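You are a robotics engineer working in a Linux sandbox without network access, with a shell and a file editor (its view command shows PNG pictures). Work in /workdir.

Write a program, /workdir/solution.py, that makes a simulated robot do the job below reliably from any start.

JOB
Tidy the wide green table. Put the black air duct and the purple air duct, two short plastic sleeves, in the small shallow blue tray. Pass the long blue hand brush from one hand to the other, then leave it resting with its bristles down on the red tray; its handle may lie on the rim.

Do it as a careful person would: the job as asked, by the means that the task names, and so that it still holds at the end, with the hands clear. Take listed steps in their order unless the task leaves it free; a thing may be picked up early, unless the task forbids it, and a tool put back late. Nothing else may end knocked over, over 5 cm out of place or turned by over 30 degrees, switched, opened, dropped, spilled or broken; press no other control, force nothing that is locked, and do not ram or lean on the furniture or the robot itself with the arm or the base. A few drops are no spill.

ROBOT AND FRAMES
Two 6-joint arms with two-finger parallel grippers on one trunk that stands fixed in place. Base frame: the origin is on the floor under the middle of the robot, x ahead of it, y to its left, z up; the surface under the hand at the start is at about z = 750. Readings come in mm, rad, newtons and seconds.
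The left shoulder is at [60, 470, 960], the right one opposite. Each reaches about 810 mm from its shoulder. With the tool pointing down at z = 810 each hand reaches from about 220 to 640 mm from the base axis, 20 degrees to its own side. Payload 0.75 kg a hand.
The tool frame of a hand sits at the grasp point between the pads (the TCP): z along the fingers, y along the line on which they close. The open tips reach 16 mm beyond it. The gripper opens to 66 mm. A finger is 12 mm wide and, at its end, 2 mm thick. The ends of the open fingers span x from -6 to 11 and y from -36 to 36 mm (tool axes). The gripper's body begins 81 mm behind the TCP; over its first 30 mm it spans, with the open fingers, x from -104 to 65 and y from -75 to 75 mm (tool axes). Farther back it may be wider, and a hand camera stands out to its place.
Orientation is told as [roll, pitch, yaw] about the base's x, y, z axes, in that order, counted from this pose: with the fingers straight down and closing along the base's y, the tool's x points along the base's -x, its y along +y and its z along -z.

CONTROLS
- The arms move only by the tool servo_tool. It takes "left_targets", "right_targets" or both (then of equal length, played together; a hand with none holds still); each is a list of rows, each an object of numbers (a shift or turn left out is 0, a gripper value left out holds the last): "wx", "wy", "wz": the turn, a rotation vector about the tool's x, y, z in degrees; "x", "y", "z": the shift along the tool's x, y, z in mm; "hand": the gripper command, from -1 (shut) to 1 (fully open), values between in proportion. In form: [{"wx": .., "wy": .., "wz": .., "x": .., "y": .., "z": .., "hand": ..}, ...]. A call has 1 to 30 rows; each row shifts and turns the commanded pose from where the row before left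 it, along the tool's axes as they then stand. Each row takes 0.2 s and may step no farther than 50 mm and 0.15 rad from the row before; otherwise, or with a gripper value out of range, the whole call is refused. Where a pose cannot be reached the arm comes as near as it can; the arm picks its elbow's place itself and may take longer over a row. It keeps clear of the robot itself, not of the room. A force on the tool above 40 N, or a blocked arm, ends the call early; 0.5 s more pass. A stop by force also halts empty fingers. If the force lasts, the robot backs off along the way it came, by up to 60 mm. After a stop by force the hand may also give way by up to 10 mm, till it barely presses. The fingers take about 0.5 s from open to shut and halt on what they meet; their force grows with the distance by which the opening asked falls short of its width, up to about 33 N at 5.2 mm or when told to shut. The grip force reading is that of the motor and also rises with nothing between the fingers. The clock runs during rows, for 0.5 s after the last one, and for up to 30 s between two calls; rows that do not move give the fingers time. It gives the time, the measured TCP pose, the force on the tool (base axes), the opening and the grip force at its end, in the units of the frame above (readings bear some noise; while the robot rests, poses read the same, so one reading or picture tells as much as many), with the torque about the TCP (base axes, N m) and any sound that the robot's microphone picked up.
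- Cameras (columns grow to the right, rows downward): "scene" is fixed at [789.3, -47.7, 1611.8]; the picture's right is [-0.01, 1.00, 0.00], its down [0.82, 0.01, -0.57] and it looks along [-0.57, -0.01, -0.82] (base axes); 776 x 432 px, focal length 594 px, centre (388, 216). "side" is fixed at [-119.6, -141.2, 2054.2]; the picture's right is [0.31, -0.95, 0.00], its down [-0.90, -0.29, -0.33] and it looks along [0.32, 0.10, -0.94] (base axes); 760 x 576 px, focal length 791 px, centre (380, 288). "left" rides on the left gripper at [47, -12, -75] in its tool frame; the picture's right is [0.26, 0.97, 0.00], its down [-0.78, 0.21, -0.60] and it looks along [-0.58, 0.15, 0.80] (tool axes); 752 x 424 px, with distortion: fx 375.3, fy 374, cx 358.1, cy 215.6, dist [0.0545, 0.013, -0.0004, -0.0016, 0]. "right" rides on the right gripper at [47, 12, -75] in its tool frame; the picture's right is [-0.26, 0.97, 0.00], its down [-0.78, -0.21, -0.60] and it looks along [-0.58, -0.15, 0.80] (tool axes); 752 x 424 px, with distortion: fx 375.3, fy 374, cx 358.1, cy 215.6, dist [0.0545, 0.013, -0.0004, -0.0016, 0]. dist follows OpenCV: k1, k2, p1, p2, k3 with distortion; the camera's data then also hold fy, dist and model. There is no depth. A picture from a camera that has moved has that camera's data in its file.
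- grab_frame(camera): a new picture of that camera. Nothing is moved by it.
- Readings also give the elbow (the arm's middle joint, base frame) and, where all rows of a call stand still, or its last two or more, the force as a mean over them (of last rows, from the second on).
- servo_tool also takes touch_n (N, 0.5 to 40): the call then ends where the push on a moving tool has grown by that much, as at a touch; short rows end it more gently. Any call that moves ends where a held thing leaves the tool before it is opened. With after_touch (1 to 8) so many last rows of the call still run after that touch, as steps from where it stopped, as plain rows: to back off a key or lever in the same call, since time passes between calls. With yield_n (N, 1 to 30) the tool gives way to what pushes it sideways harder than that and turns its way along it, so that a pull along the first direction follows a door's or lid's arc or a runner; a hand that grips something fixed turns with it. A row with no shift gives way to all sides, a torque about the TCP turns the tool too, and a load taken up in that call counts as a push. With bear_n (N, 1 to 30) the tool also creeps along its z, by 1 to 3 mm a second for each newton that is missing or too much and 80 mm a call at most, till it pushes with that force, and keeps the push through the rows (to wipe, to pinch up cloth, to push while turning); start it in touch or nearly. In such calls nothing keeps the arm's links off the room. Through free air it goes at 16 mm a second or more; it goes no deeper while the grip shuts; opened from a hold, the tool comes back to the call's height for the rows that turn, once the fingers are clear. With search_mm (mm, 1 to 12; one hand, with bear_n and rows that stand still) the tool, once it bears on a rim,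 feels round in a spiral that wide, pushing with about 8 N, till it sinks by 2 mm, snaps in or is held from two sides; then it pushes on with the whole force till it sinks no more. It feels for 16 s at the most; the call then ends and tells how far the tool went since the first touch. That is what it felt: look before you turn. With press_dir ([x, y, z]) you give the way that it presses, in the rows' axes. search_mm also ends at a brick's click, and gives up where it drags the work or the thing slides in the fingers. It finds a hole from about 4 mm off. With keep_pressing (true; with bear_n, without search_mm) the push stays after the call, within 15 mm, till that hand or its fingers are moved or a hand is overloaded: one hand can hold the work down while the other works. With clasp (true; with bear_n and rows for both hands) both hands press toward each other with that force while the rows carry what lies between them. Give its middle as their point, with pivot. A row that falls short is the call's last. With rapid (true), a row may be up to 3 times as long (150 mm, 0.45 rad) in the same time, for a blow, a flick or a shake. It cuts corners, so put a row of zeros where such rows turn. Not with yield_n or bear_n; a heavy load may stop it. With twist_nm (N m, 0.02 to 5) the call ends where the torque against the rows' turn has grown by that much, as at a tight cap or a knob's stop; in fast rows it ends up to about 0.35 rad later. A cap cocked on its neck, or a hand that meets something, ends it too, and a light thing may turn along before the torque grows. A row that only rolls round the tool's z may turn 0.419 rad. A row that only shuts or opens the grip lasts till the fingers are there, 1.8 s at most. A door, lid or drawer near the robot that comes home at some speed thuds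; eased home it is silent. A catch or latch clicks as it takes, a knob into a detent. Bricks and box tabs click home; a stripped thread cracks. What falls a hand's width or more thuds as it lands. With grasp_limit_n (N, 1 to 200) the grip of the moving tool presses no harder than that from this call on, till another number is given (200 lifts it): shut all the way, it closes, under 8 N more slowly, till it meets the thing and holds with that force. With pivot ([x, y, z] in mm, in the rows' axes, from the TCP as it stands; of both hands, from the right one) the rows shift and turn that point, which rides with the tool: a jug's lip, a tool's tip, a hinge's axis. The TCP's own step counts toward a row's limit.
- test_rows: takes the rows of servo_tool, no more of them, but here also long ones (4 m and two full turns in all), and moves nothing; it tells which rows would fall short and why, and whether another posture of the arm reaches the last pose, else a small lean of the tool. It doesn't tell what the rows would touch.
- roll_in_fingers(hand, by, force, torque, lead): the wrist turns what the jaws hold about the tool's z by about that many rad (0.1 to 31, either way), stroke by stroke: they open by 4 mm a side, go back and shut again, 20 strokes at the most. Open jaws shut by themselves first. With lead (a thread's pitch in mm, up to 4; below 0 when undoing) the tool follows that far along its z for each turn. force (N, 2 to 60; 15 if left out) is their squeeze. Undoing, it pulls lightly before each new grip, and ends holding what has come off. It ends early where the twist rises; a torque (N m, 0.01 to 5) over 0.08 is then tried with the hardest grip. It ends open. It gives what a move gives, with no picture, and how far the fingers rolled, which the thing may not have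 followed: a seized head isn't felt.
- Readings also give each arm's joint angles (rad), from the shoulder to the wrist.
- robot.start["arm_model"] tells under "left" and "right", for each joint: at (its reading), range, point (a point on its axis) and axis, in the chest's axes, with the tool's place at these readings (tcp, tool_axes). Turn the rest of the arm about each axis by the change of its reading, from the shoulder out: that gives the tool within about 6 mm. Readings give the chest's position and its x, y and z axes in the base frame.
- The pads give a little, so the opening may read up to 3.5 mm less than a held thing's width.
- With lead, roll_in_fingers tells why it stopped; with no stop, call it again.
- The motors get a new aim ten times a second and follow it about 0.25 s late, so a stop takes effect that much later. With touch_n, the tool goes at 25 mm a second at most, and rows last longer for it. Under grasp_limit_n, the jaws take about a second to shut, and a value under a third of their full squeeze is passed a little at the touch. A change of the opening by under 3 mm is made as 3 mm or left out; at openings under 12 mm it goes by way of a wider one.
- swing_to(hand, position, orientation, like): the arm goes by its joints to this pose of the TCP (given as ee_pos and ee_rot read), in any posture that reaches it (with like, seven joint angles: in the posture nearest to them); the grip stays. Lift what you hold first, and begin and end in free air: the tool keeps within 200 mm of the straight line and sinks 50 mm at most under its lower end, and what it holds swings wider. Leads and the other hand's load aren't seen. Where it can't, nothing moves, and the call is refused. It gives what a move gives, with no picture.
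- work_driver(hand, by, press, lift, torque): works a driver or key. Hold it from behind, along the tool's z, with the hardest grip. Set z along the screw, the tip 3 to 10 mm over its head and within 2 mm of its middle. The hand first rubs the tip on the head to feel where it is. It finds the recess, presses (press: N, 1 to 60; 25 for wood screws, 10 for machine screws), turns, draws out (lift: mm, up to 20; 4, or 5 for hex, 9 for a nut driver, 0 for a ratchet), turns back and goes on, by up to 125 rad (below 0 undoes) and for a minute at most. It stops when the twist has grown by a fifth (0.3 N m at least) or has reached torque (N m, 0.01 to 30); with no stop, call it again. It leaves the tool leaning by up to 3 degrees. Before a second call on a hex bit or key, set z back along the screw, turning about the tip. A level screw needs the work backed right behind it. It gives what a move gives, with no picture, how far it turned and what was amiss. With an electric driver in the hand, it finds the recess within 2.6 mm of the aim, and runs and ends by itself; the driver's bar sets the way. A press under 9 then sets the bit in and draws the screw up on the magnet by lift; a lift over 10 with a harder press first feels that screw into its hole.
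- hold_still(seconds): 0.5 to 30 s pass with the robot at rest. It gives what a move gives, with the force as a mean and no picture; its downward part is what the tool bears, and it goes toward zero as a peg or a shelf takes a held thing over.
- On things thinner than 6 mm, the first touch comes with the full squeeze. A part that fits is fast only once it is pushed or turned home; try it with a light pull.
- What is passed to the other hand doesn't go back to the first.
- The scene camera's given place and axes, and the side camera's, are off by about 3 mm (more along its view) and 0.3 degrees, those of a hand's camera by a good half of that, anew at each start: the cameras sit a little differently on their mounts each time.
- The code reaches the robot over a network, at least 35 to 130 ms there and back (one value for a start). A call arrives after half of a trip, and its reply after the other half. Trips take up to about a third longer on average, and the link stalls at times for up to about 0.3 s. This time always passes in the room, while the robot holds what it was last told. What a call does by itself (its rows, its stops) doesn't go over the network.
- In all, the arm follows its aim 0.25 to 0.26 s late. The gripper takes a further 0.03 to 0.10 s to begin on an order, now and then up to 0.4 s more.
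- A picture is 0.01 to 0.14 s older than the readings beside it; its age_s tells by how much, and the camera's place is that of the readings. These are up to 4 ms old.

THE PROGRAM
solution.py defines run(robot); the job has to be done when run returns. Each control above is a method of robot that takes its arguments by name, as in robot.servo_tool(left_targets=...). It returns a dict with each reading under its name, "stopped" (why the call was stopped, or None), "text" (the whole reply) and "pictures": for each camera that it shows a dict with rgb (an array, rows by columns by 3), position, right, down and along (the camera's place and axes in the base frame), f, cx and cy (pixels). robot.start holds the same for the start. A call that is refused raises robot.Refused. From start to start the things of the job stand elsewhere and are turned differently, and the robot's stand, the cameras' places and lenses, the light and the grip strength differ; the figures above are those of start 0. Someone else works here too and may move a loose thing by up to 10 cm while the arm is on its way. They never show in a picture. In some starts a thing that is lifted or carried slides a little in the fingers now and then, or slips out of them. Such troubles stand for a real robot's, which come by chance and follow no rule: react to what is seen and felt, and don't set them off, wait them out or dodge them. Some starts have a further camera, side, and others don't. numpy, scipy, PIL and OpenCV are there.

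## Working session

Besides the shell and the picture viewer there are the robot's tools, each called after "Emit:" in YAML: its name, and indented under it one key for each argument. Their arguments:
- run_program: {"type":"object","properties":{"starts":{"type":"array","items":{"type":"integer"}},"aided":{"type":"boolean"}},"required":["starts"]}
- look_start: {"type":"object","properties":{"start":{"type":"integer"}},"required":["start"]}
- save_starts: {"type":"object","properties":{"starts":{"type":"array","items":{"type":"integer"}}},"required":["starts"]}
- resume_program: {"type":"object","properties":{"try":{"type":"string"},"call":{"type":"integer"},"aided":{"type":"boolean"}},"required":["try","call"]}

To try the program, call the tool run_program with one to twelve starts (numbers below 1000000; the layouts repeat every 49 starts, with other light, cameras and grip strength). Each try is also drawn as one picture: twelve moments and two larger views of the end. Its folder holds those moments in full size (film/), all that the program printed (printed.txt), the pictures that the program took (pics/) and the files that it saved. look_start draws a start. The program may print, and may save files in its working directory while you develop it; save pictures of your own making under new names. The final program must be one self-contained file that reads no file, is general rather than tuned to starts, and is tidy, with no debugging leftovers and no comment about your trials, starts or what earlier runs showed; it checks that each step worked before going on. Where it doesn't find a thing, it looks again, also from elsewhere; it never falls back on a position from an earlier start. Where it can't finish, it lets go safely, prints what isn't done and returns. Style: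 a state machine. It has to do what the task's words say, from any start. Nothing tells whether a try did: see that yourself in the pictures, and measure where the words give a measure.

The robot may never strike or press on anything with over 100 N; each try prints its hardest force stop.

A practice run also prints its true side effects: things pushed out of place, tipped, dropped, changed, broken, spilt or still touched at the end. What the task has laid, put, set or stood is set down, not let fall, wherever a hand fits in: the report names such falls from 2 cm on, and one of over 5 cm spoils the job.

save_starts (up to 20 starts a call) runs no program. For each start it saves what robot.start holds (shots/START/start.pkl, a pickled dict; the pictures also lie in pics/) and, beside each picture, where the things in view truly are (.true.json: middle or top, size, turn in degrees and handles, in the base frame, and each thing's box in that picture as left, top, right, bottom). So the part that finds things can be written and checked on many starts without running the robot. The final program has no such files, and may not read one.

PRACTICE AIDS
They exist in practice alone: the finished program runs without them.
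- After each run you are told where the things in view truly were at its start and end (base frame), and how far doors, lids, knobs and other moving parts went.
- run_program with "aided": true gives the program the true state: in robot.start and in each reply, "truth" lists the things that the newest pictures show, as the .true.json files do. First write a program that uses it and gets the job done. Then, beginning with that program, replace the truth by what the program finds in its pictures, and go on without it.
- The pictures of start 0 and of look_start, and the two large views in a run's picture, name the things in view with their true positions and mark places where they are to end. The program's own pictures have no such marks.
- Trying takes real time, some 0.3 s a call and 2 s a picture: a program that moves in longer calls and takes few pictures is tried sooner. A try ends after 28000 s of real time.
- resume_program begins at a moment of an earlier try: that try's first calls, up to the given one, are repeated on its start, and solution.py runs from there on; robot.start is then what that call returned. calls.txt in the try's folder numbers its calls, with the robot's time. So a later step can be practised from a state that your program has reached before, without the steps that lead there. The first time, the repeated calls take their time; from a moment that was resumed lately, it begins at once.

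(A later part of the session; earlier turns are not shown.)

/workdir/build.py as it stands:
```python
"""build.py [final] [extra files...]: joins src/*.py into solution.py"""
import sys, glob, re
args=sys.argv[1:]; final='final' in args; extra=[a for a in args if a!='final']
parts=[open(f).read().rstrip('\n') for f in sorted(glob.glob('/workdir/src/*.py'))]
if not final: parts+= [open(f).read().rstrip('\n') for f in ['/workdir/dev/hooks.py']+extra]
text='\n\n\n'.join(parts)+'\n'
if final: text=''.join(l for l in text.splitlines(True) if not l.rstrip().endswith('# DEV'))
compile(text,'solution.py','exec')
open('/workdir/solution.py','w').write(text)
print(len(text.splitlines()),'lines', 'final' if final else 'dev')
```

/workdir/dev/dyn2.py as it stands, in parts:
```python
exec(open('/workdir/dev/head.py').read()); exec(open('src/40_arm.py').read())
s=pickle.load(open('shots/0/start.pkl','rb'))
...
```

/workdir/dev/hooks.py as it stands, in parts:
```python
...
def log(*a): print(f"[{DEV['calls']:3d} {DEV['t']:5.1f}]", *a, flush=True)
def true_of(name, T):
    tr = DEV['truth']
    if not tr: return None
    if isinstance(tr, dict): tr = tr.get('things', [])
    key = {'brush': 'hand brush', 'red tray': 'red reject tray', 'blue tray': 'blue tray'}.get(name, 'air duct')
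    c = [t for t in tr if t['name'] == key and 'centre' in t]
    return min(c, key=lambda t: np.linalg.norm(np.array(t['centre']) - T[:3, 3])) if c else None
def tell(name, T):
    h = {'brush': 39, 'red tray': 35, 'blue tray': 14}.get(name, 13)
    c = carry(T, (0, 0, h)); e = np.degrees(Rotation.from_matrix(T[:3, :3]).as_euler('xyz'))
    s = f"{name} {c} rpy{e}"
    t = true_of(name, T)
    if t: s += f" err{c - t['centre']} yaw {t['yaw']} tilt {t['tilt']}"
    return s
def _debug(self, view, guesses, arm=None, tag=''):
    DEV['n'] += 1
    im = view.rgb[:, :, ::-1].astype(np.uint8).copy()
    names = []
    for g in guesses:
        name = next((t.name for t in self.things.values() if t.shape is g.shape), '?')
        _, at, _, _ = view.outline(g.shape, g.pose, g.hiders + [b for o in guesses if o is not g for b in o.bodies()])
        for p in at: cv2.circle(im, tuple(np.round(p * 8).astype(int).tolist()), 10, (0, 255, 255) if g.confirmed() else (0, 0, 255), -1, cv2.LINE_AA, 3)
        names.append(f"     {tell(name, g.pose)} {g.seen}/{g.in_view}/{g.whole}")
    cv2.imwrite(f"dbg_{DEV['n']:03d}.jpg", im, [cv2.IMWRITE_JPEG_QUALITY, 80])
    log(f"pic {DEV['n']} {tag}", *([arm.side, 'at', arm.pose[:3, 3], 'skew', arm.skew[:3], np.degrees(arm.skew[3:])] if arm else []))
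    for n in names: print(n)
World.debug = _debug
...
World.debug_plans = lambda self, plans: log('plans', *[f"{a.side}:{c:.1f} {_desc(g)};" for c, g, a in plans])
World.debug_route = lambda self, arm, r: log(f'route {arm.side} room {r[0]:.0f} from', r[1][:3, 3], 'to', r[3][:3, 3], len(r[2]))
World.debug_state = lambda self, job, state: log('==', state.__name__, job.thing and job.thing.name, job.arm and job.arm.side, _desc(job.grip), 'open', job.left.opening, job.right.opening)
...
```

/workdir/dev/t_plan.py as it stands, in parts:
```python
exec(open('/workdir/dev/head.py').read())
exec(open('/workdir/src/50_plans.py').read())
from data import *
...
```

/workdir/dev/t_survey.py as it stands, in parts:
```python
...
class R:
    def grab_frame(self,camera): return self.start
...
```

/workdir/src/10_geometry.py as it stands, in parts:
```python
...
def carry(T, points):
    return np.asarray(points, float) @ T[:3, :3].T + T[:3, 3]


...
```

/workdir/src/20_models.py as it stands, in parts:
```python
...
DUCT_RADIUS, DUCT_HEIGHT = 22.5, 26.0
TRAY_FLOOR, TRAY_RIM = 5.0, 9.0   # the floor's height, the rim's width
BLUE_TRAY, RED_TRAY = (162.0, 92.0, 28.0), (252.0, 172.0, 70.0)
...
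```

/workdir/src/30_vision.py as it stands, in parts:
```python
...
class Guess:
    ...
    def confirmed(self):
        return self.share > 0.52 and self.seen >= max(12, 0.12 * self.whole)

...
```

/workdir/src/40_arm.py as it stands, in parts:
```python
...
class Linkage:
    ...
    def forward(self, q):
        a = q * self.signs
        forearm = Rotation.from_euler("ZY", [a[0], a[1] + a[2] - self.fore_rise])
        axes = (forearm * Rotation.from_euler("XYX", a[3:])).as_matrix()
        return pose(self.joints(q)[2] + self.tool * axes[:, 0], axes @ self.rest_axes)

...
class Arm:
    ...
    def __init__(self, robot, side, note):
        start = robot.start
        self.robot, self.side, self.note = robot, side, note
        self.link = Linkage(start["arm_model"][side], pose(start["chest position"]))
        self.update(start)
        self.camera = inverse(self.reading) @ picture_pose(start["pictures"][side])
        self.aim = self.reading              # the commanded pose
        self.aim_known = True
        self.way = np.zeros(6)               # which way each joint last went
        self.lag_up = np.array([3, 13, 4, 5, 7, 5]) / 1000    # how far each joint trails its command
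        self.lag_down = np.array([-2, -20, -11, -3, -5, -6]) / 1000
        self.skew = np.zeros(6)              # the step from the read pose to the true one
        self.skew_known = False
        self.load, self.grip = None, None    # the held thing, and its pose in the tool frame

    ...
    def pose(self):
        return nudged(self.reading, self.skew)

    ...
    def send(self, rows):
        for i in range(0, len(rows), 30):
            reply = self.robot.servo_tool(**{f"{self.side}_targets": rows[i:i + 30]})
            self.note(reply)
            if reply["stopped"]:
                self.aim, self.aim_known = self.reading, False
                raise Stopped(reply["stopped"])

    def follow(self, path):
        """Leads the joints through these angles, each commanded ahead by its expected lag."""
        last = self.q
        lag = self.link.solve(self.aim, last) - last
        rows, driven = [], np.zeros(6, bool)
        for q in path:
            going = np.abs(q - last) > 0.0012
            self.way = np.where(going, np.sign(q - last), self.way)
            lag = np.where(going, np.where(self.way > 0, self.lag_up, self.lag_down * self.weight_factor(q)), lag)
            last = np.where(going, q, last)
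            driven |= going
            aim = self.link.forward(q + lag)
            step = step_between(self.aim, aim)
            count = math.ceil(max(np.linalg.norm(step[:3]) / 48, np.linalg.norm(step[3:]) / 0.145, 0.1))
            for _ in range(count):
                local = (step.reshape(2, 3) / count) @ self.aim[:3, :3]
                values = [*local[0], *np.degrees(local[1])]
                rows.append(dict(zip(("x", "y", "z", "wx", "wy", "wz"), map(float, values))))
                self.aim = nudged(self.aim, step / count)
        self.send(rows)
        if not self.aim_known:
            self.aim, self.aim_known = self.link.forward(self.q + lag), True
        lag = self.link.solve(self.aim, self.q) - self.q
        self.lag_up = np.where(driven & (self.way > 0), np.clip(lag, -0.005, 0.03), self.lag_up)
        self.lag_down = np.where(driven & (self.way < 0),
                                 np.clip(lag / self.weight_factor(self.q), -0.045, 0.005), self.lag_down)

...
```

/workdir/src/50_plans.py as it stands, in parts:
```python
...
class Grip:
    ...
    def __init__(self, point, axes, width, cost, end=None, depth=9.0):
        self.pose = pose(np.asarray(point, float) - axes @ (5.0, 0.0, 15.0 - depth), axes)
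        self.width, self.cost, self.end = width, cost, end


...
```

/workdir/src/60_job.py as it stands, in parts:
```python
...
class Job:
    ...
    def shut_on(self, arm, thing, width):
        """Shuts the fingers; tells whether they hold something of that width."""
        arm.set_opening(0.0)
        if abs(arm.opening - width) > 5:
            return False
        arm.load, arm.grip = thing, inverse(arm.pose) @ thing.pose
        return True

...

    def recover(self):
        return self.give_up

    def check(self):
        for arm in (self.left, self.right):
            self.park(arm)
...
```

View /workdir/dev/m1.png

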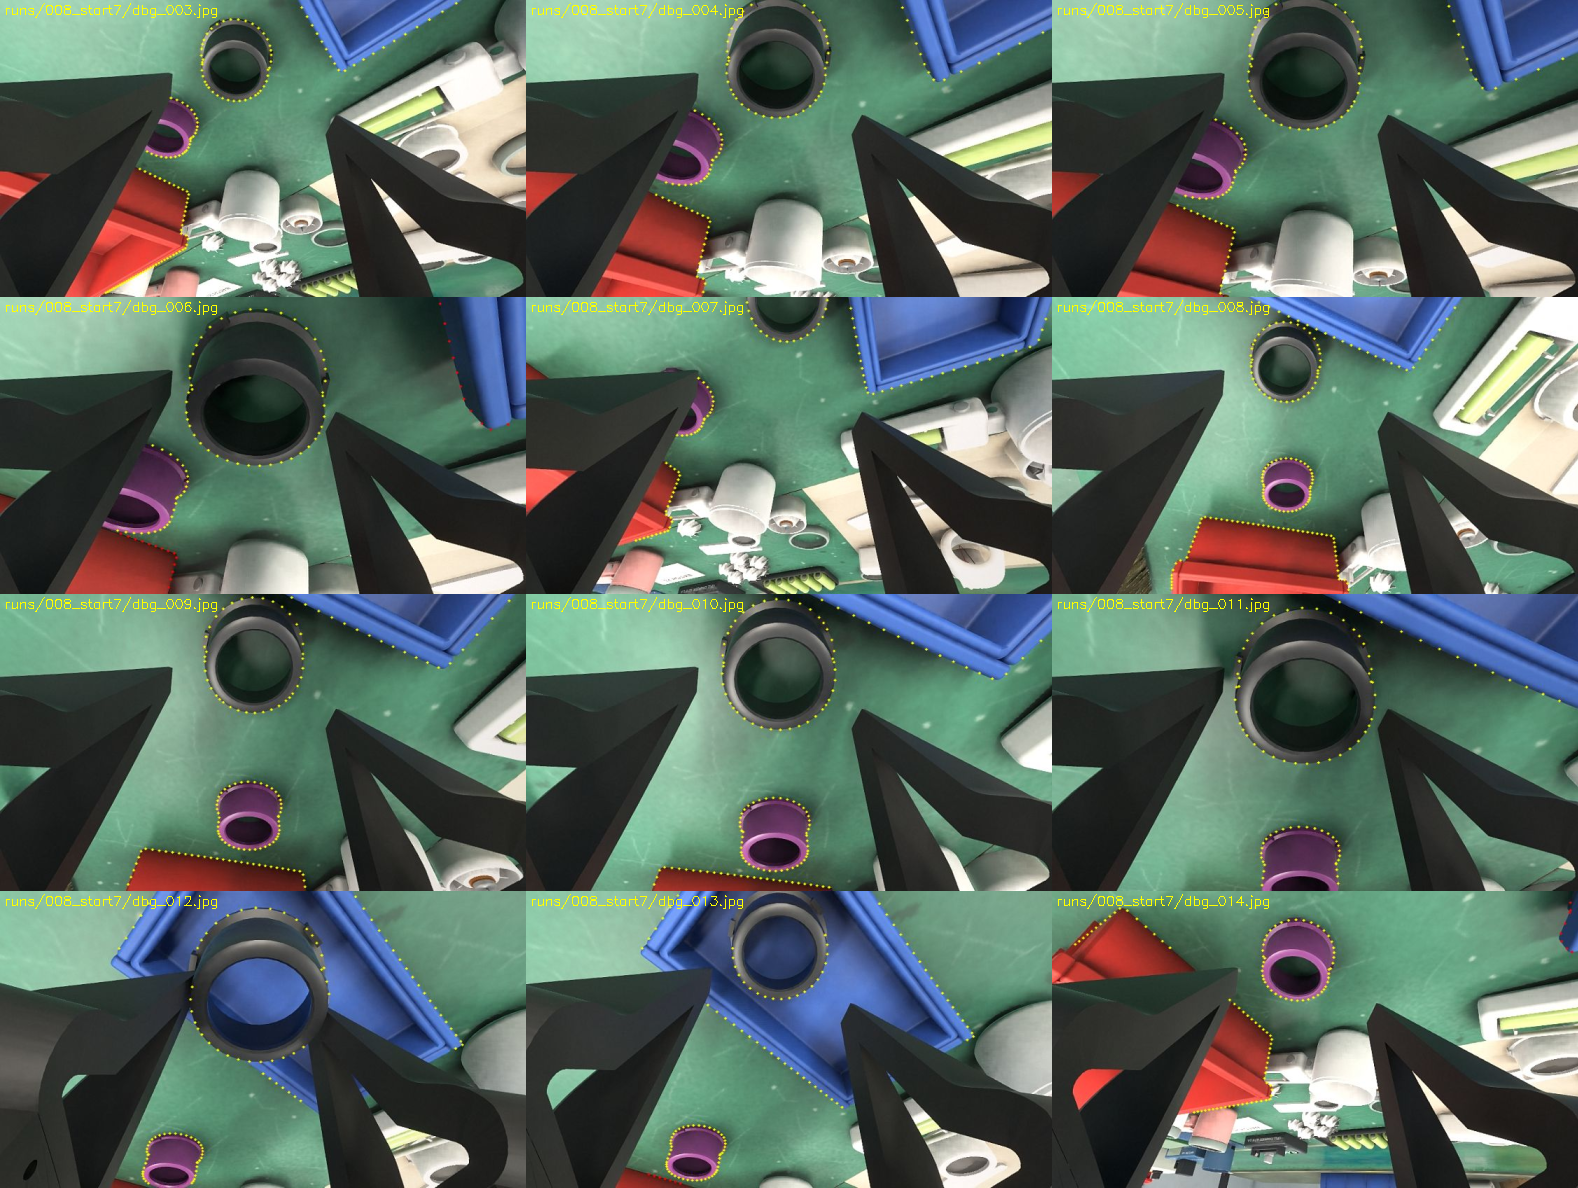

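```bash
cd /workdir; cat > dev/sub.py <<'E'
def sub(f,a,b):
    f='/workdir/'+f; s=open(f).read(); assert s.count(a)==1,(f,a,s.count(a)); open(f,'w').write(s.replace(a,b))
E
python3 - <<'E'
import sys; sys.path.insert(0,'dev')
from sub import sub
sub('src/50_plans.py','axes @ (5.0, 0.0, 15.0 - depth)','axes @ (0.5, 0.0, 15.0 - depth)')
sub('src/20_models.py','TRAY_RIM = 5.0, 9.0','TRAY_RIM = 4.0, 9.0')
sub('src/40_arm.py','        self.aim_known = True\n','')
sub('src/40_arm.py','self.aim, self.aim_known = self.reading, False','self.aim = self.reading')
sub('src/40_arm.py','''        if not self.aim_known:
            self.aim, self.aim_known = self.link.forward(self.q + lag), True
''','')
s=open('dev/hooks.py').read()
a=s.index('def tell('); b=s.index('def _debug(')
s=s[:a]+'''def I(v): return '[' + ','.join(f'{x:.0f}' for x in v) + ']'
def tell(name, T):
    h = {'brush': 39, 'red tray': 35, 'blue tray': 14}.get(name, 13)
    c = carry(T, (0, 0, h)); tilt = np.degrees(np.arccos(min(1, T[2, 2])))
    t = true_of(name, T)
    s = name.split()[0][:3] + ('k' if 'black' in name else '') + ('e' + I(c - t['centre']) if t else I(c))
    if tilt > 1 or (t and t['tilt']): s += f"t{tilt:.0f}" + (f"({t['tilt']})" if t else '')
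    return s
'''+s[b:]
s=s.replace('''names.append(f"     {tell(name, g.pose)} {g.seen}/{g.in_view}/{g.whole}")''','''if g.in_view: names.append(f"{tell(name, g.pose)}{g.seen}/{g.in_view}{'' if g.confirmed() else '?'}")''')
s=s.replace('''*([arm.side, 'at', arm.pose[:3, 3], 'skew', arm.skew[:3], np.degrees(arm.skew[3:])] if arm else []))
    for n in names: print(n)''','''*([arm.side[0] + I(arm.pose[:3, 3]) + 'sk' + I(arm.skew[:3]) + I(np.degrees(arm.skew[3:]))] if arm else []), *names)''')
s=s.replace('''r[1][:3, 3], 'to', r[3][:3, 3]''','''I(r[1][:3, 3]), 'to', I(r[3][:3, 3])''')
open('dev/hooks.py','w').write(s)
E
python3 build.py
```

```text
1467 lines dev
```

Emit:
run_program:
  starts: [7,0]
  aided: true

```text
start 7: the program ran to its end; ended at 151 s after 104 calls; force stops 0; side effects: none; picture: runs/009_start7/film.png
truly, at the start (base frame, mm): air duct middle [479.0, 91.0, 763.0], turned -75.0 degrees; blue tray middle [456.0, 197.0, 764.0], turned 172.0 degrees; air duct middle [476.0, 2.0, 763.0], turned 154.0 degrees; hand brush middle [301.0, -128.0, 789.0], turned -86.0 degrees; red reject tray middle [475.0, -200.0, 785.0], turned -90.0 degrees; fan power button middle [576.0, 195.0, 773.0], slid to -0.0 (shut 0.0, open 2.0); battery cell middle [595.0, 147.0, 768.0], turned -90.0 degrees; fan housing middle [595.0, 190.0, 774.0], turned -90.0 degrees; fan housing middle [589.0, -70.0, 774.0], turned -95.0 degrees; air duct middle [670.0, 150.0, 763.0], turned -90.0 degrees; motor shaft middle [672.0, -5.0, 780.0], turned to 0.0 degrees (shut 0.0, open 360.0); handle cover middle [598.0, 336.0, 760.0], turned -6.0 degrees; impeller middle [672.0, 255.0, 789.0], turned -90.0 degrees; motor core middle [672.0, -5.0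, 764.0], turned -90.0 degrees; cell spring middle [583.0, -146.0, 764.0], slid to -0.0 (shut 0.0, open 3.0); handle cover middle [601.0, 336.0, 754.0], turned -3.0 degrees
truly, at the end (base frame, mm): air duct middle [495.0, 191.0, 767.0], turned -103.0 degrees; blue tray middle [454.0, 199.0, 764.0], turned 171.0 degrees; air duct middle [421.0, 201.0, 767.0], turned 90.0 degrees; hand brush middle [476.0, -153.0, 803.0], turned -90.0 degrees; red reject tray middle [475.0, -200.0, 785.0], turned -90.0 degrees; fan power button middle [581.0, -356.0, 773.0], slid to -0.0 (shut 0.0, open 2.0); trim ring middle [600.0, -309.0, 816.0], turned -90.0 degrees; handle cover middle [600.0, -397.0, 781.0], turned -90.0 degrees; air duct middle [600.0, -306.0, 799.0], turned -90.0 degrees; impeller middle [600.0, -306.0, 797.0], turned -90.0 degrees; hand fan middle [600.0, -361.0, 774.0], turned -90.0 degrees; handle cover middle [598.0, 336.0, 760.0], turned -6.0 degrees; handle cover middle [604.0, 338.0, 757.0], turned 7.0 degrees; fan housing middle [595.0, 190.0, 774.0], turned -90.0 degrees; fan power button middle [675.0, -356.0, 773.0], slid to -0.0 (shut 0.0, open 2.0); trim ring middle [695.0, -308.0, 816.0], turned -90.0 degrees
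truly, parts that move: fan power button slides from 0 (shut) to 2 (open) mm: -0 at the start, -0 to -0 on the way, -0 at the end; motor shaft turns from 0 (shut) to 360 (open) degrees: 0 at the start, 0 to 0 on the way, 0 at the end; cell spring slides from 0 (shut) to 3 (open) mm: -0 at the start, -0 to 1.3 on the way, -0 at the end
survey choose approach pick approach pick stow choose approach pick approach pick stow choose approach pick present take_over lay choose check
The job is done.

start 0: the program ran to its end; ended at 136 s after 94 calls; force stops 0; side effects: none; picture: runs/009_start0/film.png
truly, at the start (base frame, mm): air duct middle [325.0, 70.0, 763.0], turned 175.0 degrees; blue tray middle [391.0, 182.0, 764.0], turned 20.0 degrees; air duct middle [412.0, 55.0, 763.0], turned 106.0 degrees; hand brush middle [310.0, -139.0, 789.0], turned -90.0 degrees; red reject tray middle [425.0, -200.0, 785.0], turned -90.0 degrees; fan power button middle [526.0, 195.0, 773.0], slid to -0.0 (shut 0.0, open 2.0); fan housing middle [545.0, 190.0, 774.0], turned -90.0 degrees; battery cell middle [545.0, 147.0, 768.0], turned -90.0 degrees; motor lead middle [574.0, 261.0, 789.0]; trim ring middle [550.0, -309.0, 816.0], turned -90.0 degrees; impeller middle [622.0, 255.0, 789.0], turned -90.0 degrees; handle cover middle [548.0, 336.0, 760.0], turned -6.0 degrees; air duct middle [550.0, -306.0, 799.0], turned -90.0 degrees; impeller middle [550.0, -306.0, 797.0], turned -90.0 degrees; air duct middle [620.0, 150.0, 763.0], turned -90.0 degrees; handle cover middle [551.0, 336.0, 754.0], turned -3.0 degrees
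truly, at the end (base frame, mm): air duct middle [361.0, 171.0, 767.0], turned 135.0 degrees; blue tray middle [391.0, 182.0, 764.0], turned 20.0 degrees; air duct middle [423.0, 194.0, 767.0], turned 126.0 degrees; hand brush middle [457.0, -235.0, 801.0], turned 113.0 degrees; red reject tray middle [430.0, -202.0, 785.0], turned -92.0 degrees; trim ring middle [550.0, -309.0, 816.0], turned -90.0 degrees; fan power button middle [531.0, -356.0, 773.0], slid to -0.0 (shut 0.0, open 2.0); handle cover middle [550.0, -397.0, 781.0], turned -90.0 degrees; air duct middle [550.0, -306.0, 799.0], turned -90.0 degrees; impeller middle [550.0, -306.0, 797.0], turned -90.0 degrees; hand fan middle [550.0, -361.0, 774.0], turned -90.0 degrees; handle cover middle [548.0, 336.0, 760.0], turned -6.0 degrees; handle cover middle [554.0, 338.0, 757.0], turned 7.0 degrees; handle cover middle [548.0, 338.0, 751.0], turned 4.0 degrees; fan housing middle [545.0, 190.0, 774.0], turned -90.0 degrees; fan power button middle [625.0, -356.0, 773.0], slid to -0.0 (shut 0.0, open 2.0)
truly, parts that move: fan power button slides from 0 (shut) to 2 (open) mm: -0 at the start, -0 to -0 on the way, -0 at the end; cell spring slides from 0 (shut) to 3 (open) mm: -0 at the start, -0 to 1.3 on the way, -0 at the end; motor shaft turns from 0 (shut) to 360 (open) degrees: 0 at the start, 0 to 0 on the way, 0 at the end
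survey choose approach pick stow choose approach pick stow choose approach pick present take_over lay choose check
The job is done.
```

```bash
cd /workdir; cat runs/009_start7/log.txt | cut -c1-190; sed -n '/approach brush/,$p' runs/009_start0/log.txt | cut -c1-190
```

```text
[  0   0.0] == survey None None None open 66.0 66.0
[  2   0.0] pic 1 scene rede[4,-1,-0]157/160 blue[0,-6,0]91/93 brue[3,1,-0]146/163 pure[2,-10,0]25/34 blake[5,0,-0]23/46?
[  2   0.0] pic 2 side rede[4,-4,0]168/170 blue[1,-5,-0]75/75 brue[2,1,0]130/148 pure[3,-6,-0]38/39 blake[5,-3,-0]34/40
[  2   0.0] == choose None None None open 66.0 66.0
[  2   0.0] == approach black duct None None open 66.0 66.0
[  2   0.0] route right room 40 from [310,-171,1079] to [340,-400,980] 7
[  3   8.1] route left room 40 from [337,108,978] to [475,128,868] 9
[  5  12.3] pic 3  l[475,127,869]sk[-1,-0,-1][2,-1,-1] rede[3,-4,0]50/53 blue[1,-4,-0]15/15 pure[3,-5,-0]46/46 blake[3,-4,0]42/44
[  5  12.3] == pick black duct left None 10F open 66.0 66.0
[  7  14.4] pic 4  l[480,95,815]sk[-1,-1,-1][2,-1,-1] rede[4,-5,0]27/29 blue[1,-5,-0]8/8? pure[3,-4,-0]46/48 blake[4,-4,-0]12/14
[  8  16.9] == approach black duct left None 10F open 66.0 66.0
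[  8  16.9] route left room 40 from [477,106,873] to [402,102,873] 4
[ 10  18.4] pic 5  l[402,101,876]sk[-1,-2,1][2,-2,-1] rede[4,-4,0]29/29 blue[2,-4,-0]32/32 pure[3,-4,-0]44/46 blake[3,-4,-0]38/40
[ 10  18.4] == pick black duct left None 0F open 66.0 66.0
[ 12  20.5] pic 6  l[415,87,815]sk[-1,-2,1][2,-2,-1] rede[4,-4,0]16/16? blue[2,-4,-0]10/11? pure[3,-4,-0]45/48 blake[3,-4,-0]40/41
[ 16  24.2] pic 7  l[416,86,801]sk[-1,-2,0][2,-2,-1] rede[3,-3,0]14/14? blue[2,-4,-0]17/21 pure[3,-3,-0]44/48 blake[3,-4,-0]42/42
[ 20  27.8] pic 8  l[415,89,774]sk[-1,-2,1][2,-1,-1] rede[4,-3,0]2/2? blue[2,-5,-0]14/19 pure[3,-3,-0]33/35 blake[3,-4,-0]42/43
[ 22  31.0] == stow black duct left None 0F open 46.9 66.0
[ 22  31.0] route left room 19 from [416,87,822] to [491,189,822] 6
[ 26  35.3] pic 9  l[492,190,820]sk[-0,-2,2][2,-1,-1] blue[2,-5,-0]16/16 blake[3,-5,0]t1(1)30/34
[ 31  41.1] pic 10  l[489,190,826]sk[-2,-1,2][3,-1,-1] rede[4,-5,0]7/7? blue[1,-4,-0]34/34 pure[3,-4,-0]14/14 blake[1,-5,0]11/11?
[ 31  41.1] == choose black duct left None 0F open 55.8 66.0
[ 31  41.1] == approach purple duct left None 0F open 55.8 66.0
[ 31  41.1] route left room 30 from [489,190,826] to [440,37,860] 5
[ 33  43.4] pic 11  l[440,36,858]sk[-3,-3,-0][2,-1,-1] rede[3,-4,0]55/61 blue[1,-4,-0]8/8? pure[4,-4,-0]42/46
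[ 33  43.4] == pick purple duct left None 20F open 55.8 66.0
[ 36  46.3] pic 12  l[469,10,812]sk[-2,-3,-1][2,-1,-1] rede[4,-4,0]45/49 pure[4,-4,-0]39/43
[ 38  48.1] pic 13  l[473,6,797]sk[-2,-3,-1][2,-1,-1] rede[3,-4,-0]47/47 pure[3,-4,-0]42/46
[ 40  50.0] pic 14  l[479,1,773]sk[-2,-3,-1][2,-2,-1] rede[4,-4,0]23/23 pure[3,-4,-0]45/47
[ 43  54.6] == approach purple duct left None 20F open 66.0 66.0
[ 43  54.6] route left room 37 from [464,13,829] to [440,37,860] 2
[ 45  55.7] pic 15  l[439,38,861]sk[-3,-3,-1][2,-1,-1] rede[3,-4,0]60/66 blue[1,-4,-0]10/11? pure[3,-4,-0]42/46
[ 45  55.7] == pick purple duct left None 20F open 66.0 66.0
[ 47  57.8] pic 16  l[469,13,812]sk[-3,-3,-1][2,-1,-1] rede[3,-4,-0]46/48 pure[3,-4,-0]42/46
[ 49  59.4] pic 17  l[474,6,797]sk[-3,-3,-1][2,-1,-1] rede[3,-5,-0]46/46 pure[3,-4,0]42/47
[ 51  61.1] pic 18  l[479,0,773]sk[-3,-3,-1][2,-2,-1] rede[3,-5,-0]23/23 pure[2,-4,0]43/46
[ 53  64.2] == stow purple duct left None 20F open 48.5 66.0
[ 53  64.2] route left room 19 from [481,-2,821] to [425,198,821] 13
[ 57  70.4] pic 19  l[429,204,817]sk[-3,1,-1][2,-1,-1] rede[2,-6,-0]23/23 blue[0,-5,-0]14/14 brue[4,0,-0]112/149 blake[1,-5,0]17/17 pure[0,-5,1]t2(1)33/39
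[ 62  76.6] pic 20  l[431,214,821]sk[-3,0,-2][3,-0,-1] rede[3,-6,-0]36/36 blue[0,-6,-0]31/31 brue[4,-1,0]114/149 pure[1,-5,1]21/21 blake[1,-5,0]13/13
[ 62  76.6] == choose purple duct left None 20F open 57.4 66.0
[ 62  76.6] == approach brush left None 20F open 57.4 66.0
[ 62  76.6] plans left:1.4 rear 25F; right:15.1 rear 15F;
[ 62  76.6] route left room 24 from [431,214,821] to [305,-116,916] 24
[ 65  91.7] pic 21  l[314,-117,914]sk[3,-3,0][2,-1,-1] rede[4,-6,-0]7/8? brue[2,1,-0]115/116
[ 65  91.7] == pick brush left rear 25F open 57.4 66.0
[ 67  93.8] pic 22  l[302,-102,843]sk[2,-2,-0][3,-1,-1] rede[2,-6,-0]5/5? brue[2,0,-0]70/70
[ 72  97.8] pic 23  l[302,-112,836]sk[2,-1,-0][3,-1,-1] rede[2,-6,-0]5/5? brue[2,0,-0]66/67
[ 76 101.4] pic 24  l[303,-121,809]sk[1,-1,-1][3,-1,-2] rede[1,-6,-0]4/4? brue[2,-0,-0]52/53
[ 78 104.5] == present brush left rear 25F open 35.6 66.0
[ 78 104.5] route left room 19 from [302,-118,897] to [442,-7,899] 8
[ 81 111.3] pic 25  l[444,-8,898]sk[1,-1,-1][3,-1,-2] rede[2,-5,-0]6/6? blue[0,-5,-0]1/1? brue[2,-2,1]t2(1)42/47
[ 81 111.3] == take_over brush left front 15F open 35.6 66.0
[ 81 111.3] route right room 40 from [338,-399,981] to [442,-111,1007] 12
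[ 83 117.4] pic 26  r[443,-118,1007]sk[2,-6,3][2,1,1] rede[2,-5,-0]89/89 brue[3,-2,0]t2(1)53/53
[ 86 120.5] pic 27  r[444,-138,943]sk[2,-6,2][2,1,0] rede[2,-5,-0]71/71 brue[2,-3,-2]t2(1)40/40
[ 88 122.3] pic 28  r[444,-135,922]sk[2,-6,2][1,1,0] rede[2,-5,-0]69/69 brue[2,-3,-2]t1(1)40/40
[ 90 124.0] pic 29  r[444,-130,896]sk[2,-6,3][1,1,0] rede[2,-5,-0]40/40 brue[2,-3,-2]t1(1)42/42
[ 93 128.7] route left room 40 from [443,14,947] to [340,400,980] 12
[ 94 134.2] == lay brush right front 15F open 57.4 35.6
[ 94 134.2] route right room 27 from [442,-130,906] to [478,-270,906] 6
[ 98 138.1] pic 30  r[479,-268,892]sk[4,-6,3][2,1,0] rede[1,-5,-0]19/19 brue[1,-4,1]t7(6)32/32
[103 145.1] pic 31  r[477,-280,865]sk[4,-5,3][2,1,-0] rede[2,-5,-0]29/29 brue[1,-4,1]t5(4)40/40
[103 145.1] == choose brush right front 15F open 57.4 49.5
[103 145.1] == check brush right front 15F open 57.4 49.5
[103 145.1] route right room 36 from [477,-280,865] to [340,-400,980] 12
The job is done.
[ 49  57.5] == approach brush left None 0F open 56.2 66.1
[ 49  57.5] plans left:inf None; right:36.3 rear 15F;
[ 49  57.5] route left room 29 from [425,193,825] to [340,400,980] 7
[ 50  65.3] route right room 40 from [338,-401,980] to [311,-163,921] 9
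[ 52  69.5] pic 15  r[313,-165,919]sk[2,-2,-2][-0,-1,-1] rede[0,4,0]56/57 brue[0,3,-0]120/122
[ 52  69.5] == pick brush right rear 15F open 56.2 66.1
[ 55  72.7] pic 16  r[309,-118,851]sk[1,-1,0][-0,-1,-1] rede[1,4,0]29/31 brue[-0,3,-0]82/85
[ 58  75.2] pic 17  r[310,-125,830]sk[1,-0,-1][0,-1,-1] rede[2,5,0]29/31 brue[-1,2,-0]69/70
[ 61  77.6] pic 18  r[311,-132,807]sk[1,0,-2][0,-1,-1] rede[1,6,0]13/14? brue[-1,2,-0]55/56
[ 63  79.9] == present brush right rear 15F open 56.2 35.7
[ 63  79.9] route right room 24 from [312,-131,902] to [391,-51,902] 34
[ 68  95.1] pic 19  r[391,-52,890]sk[1,0,-2][0,-1,-1] rede[-3,7,0]18/18? brue[2,4,1]t1(5)43/44
[ 68  95.1] == take_over brush right front 35F open 56.2 35.7
[ 68  95.1] route left room 40 from [337,403,980] to [394,72,1007] 13
[ 70  99.2] pic 20  l[394,74,1010]sk[-1,2,4][-3,0,3] rede[-3,6,0]6/14? blue[1,4,0]73/73 pure[0,3,1]17/17 blake[2,4,1]17/17 brue[-1,2,3]t2(5)67/67
[ 72 101.6] pic 21  l[394,92,921]sk[1,6,5][-2,-1,4] blue[0,3,0]48/48 pure[0,2,1]19/19 blake[1,4,1]18/18 brue[-4,3,0]t1(5)42/42
[ 74 103.3] pic 22  l[386,78,907]sk[2,6,6][-2,-1,4] blue[0,3,0]36/36 pure[1,4,1]2/2? blake[1,5,1]19/19 brue[-5,2,-1]t0(5)42/42
[ 78 106.8] pic 23  l[386,64,886]sk[2,6,6][-2,-1,4] blue[0,3,0]20/20 blake[1,5,1]4/4? brue[-4,1,2]t2(5)40/42
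[ 83 113.1] route right room 40 from [391,-63,942] to [340,-400,980] 12
[ 84 118.5] == lay brush left front 35F open 35.7 57.8
[ 84 118.5] route left room 15 from [385,65,893] to [404,-127,893] 9
[ 88 122.9] pic 24  l[396,-129,887]sk[-4,5,3][-2,0,4] rede[-1,7,0]35/35 brue[-1,5,-3]t2(6)34/35
[ 93 129.0] pic 25  l[396,-99,861]sk[-2,7,3][-3,0,5] rede[-1,5,0]29/29 brue[-1,5,1]t4(4)46/46
[ 93 129.0] == choose brush left front 35F open 49.8 57.8
[ 93 129.0] == check brush left front 35F open 49.8 57.8
[ 93 129.0] route left room 29 from [396,-99,861] to [340,400,980] 15
The job is done.
```

View /workdir/runs/009_start0/film.png

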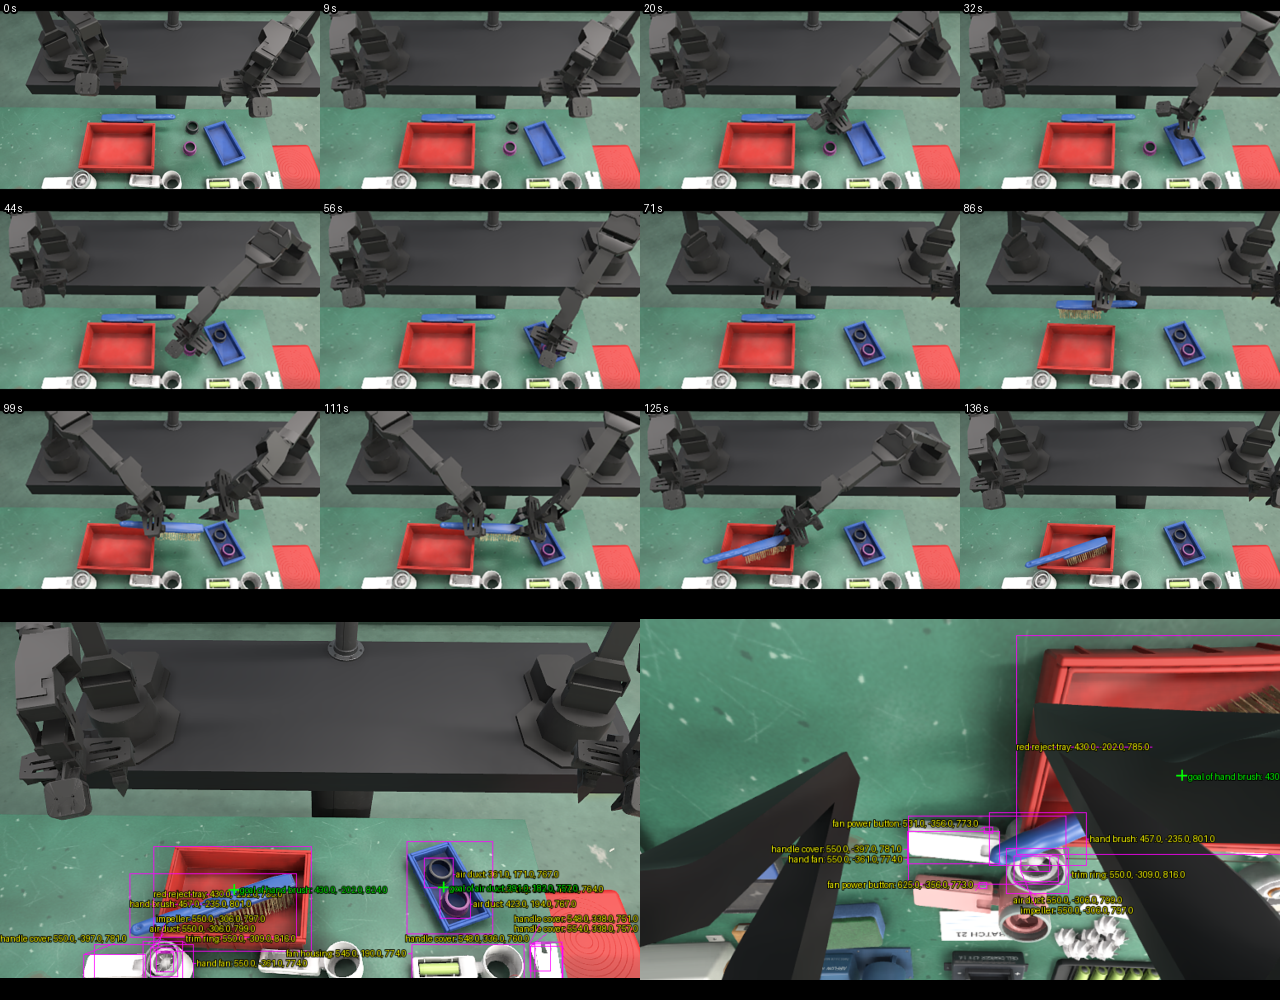

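```bash
cd /workdir; python3 - <<'E'
import sys; sys.path.insert(0,'dev')
from sub import sub
sub('src/60_job.py','if abs(arm.opening - width) > 5:','if not -6 < arm.opening - width < 10:')
sub('src/60_job.py','''    def recover(self):
''','''    def recover(self):
        self.robot.hold_still(seconds=2.0)
        for c in ("left", "right", "scene"): self.robot.grab_frame(camera=c)
        log(true_of(self.thing.name, self.thing.pose))
''')
E
python3 build.py
```

```text
1470 lines dev
```

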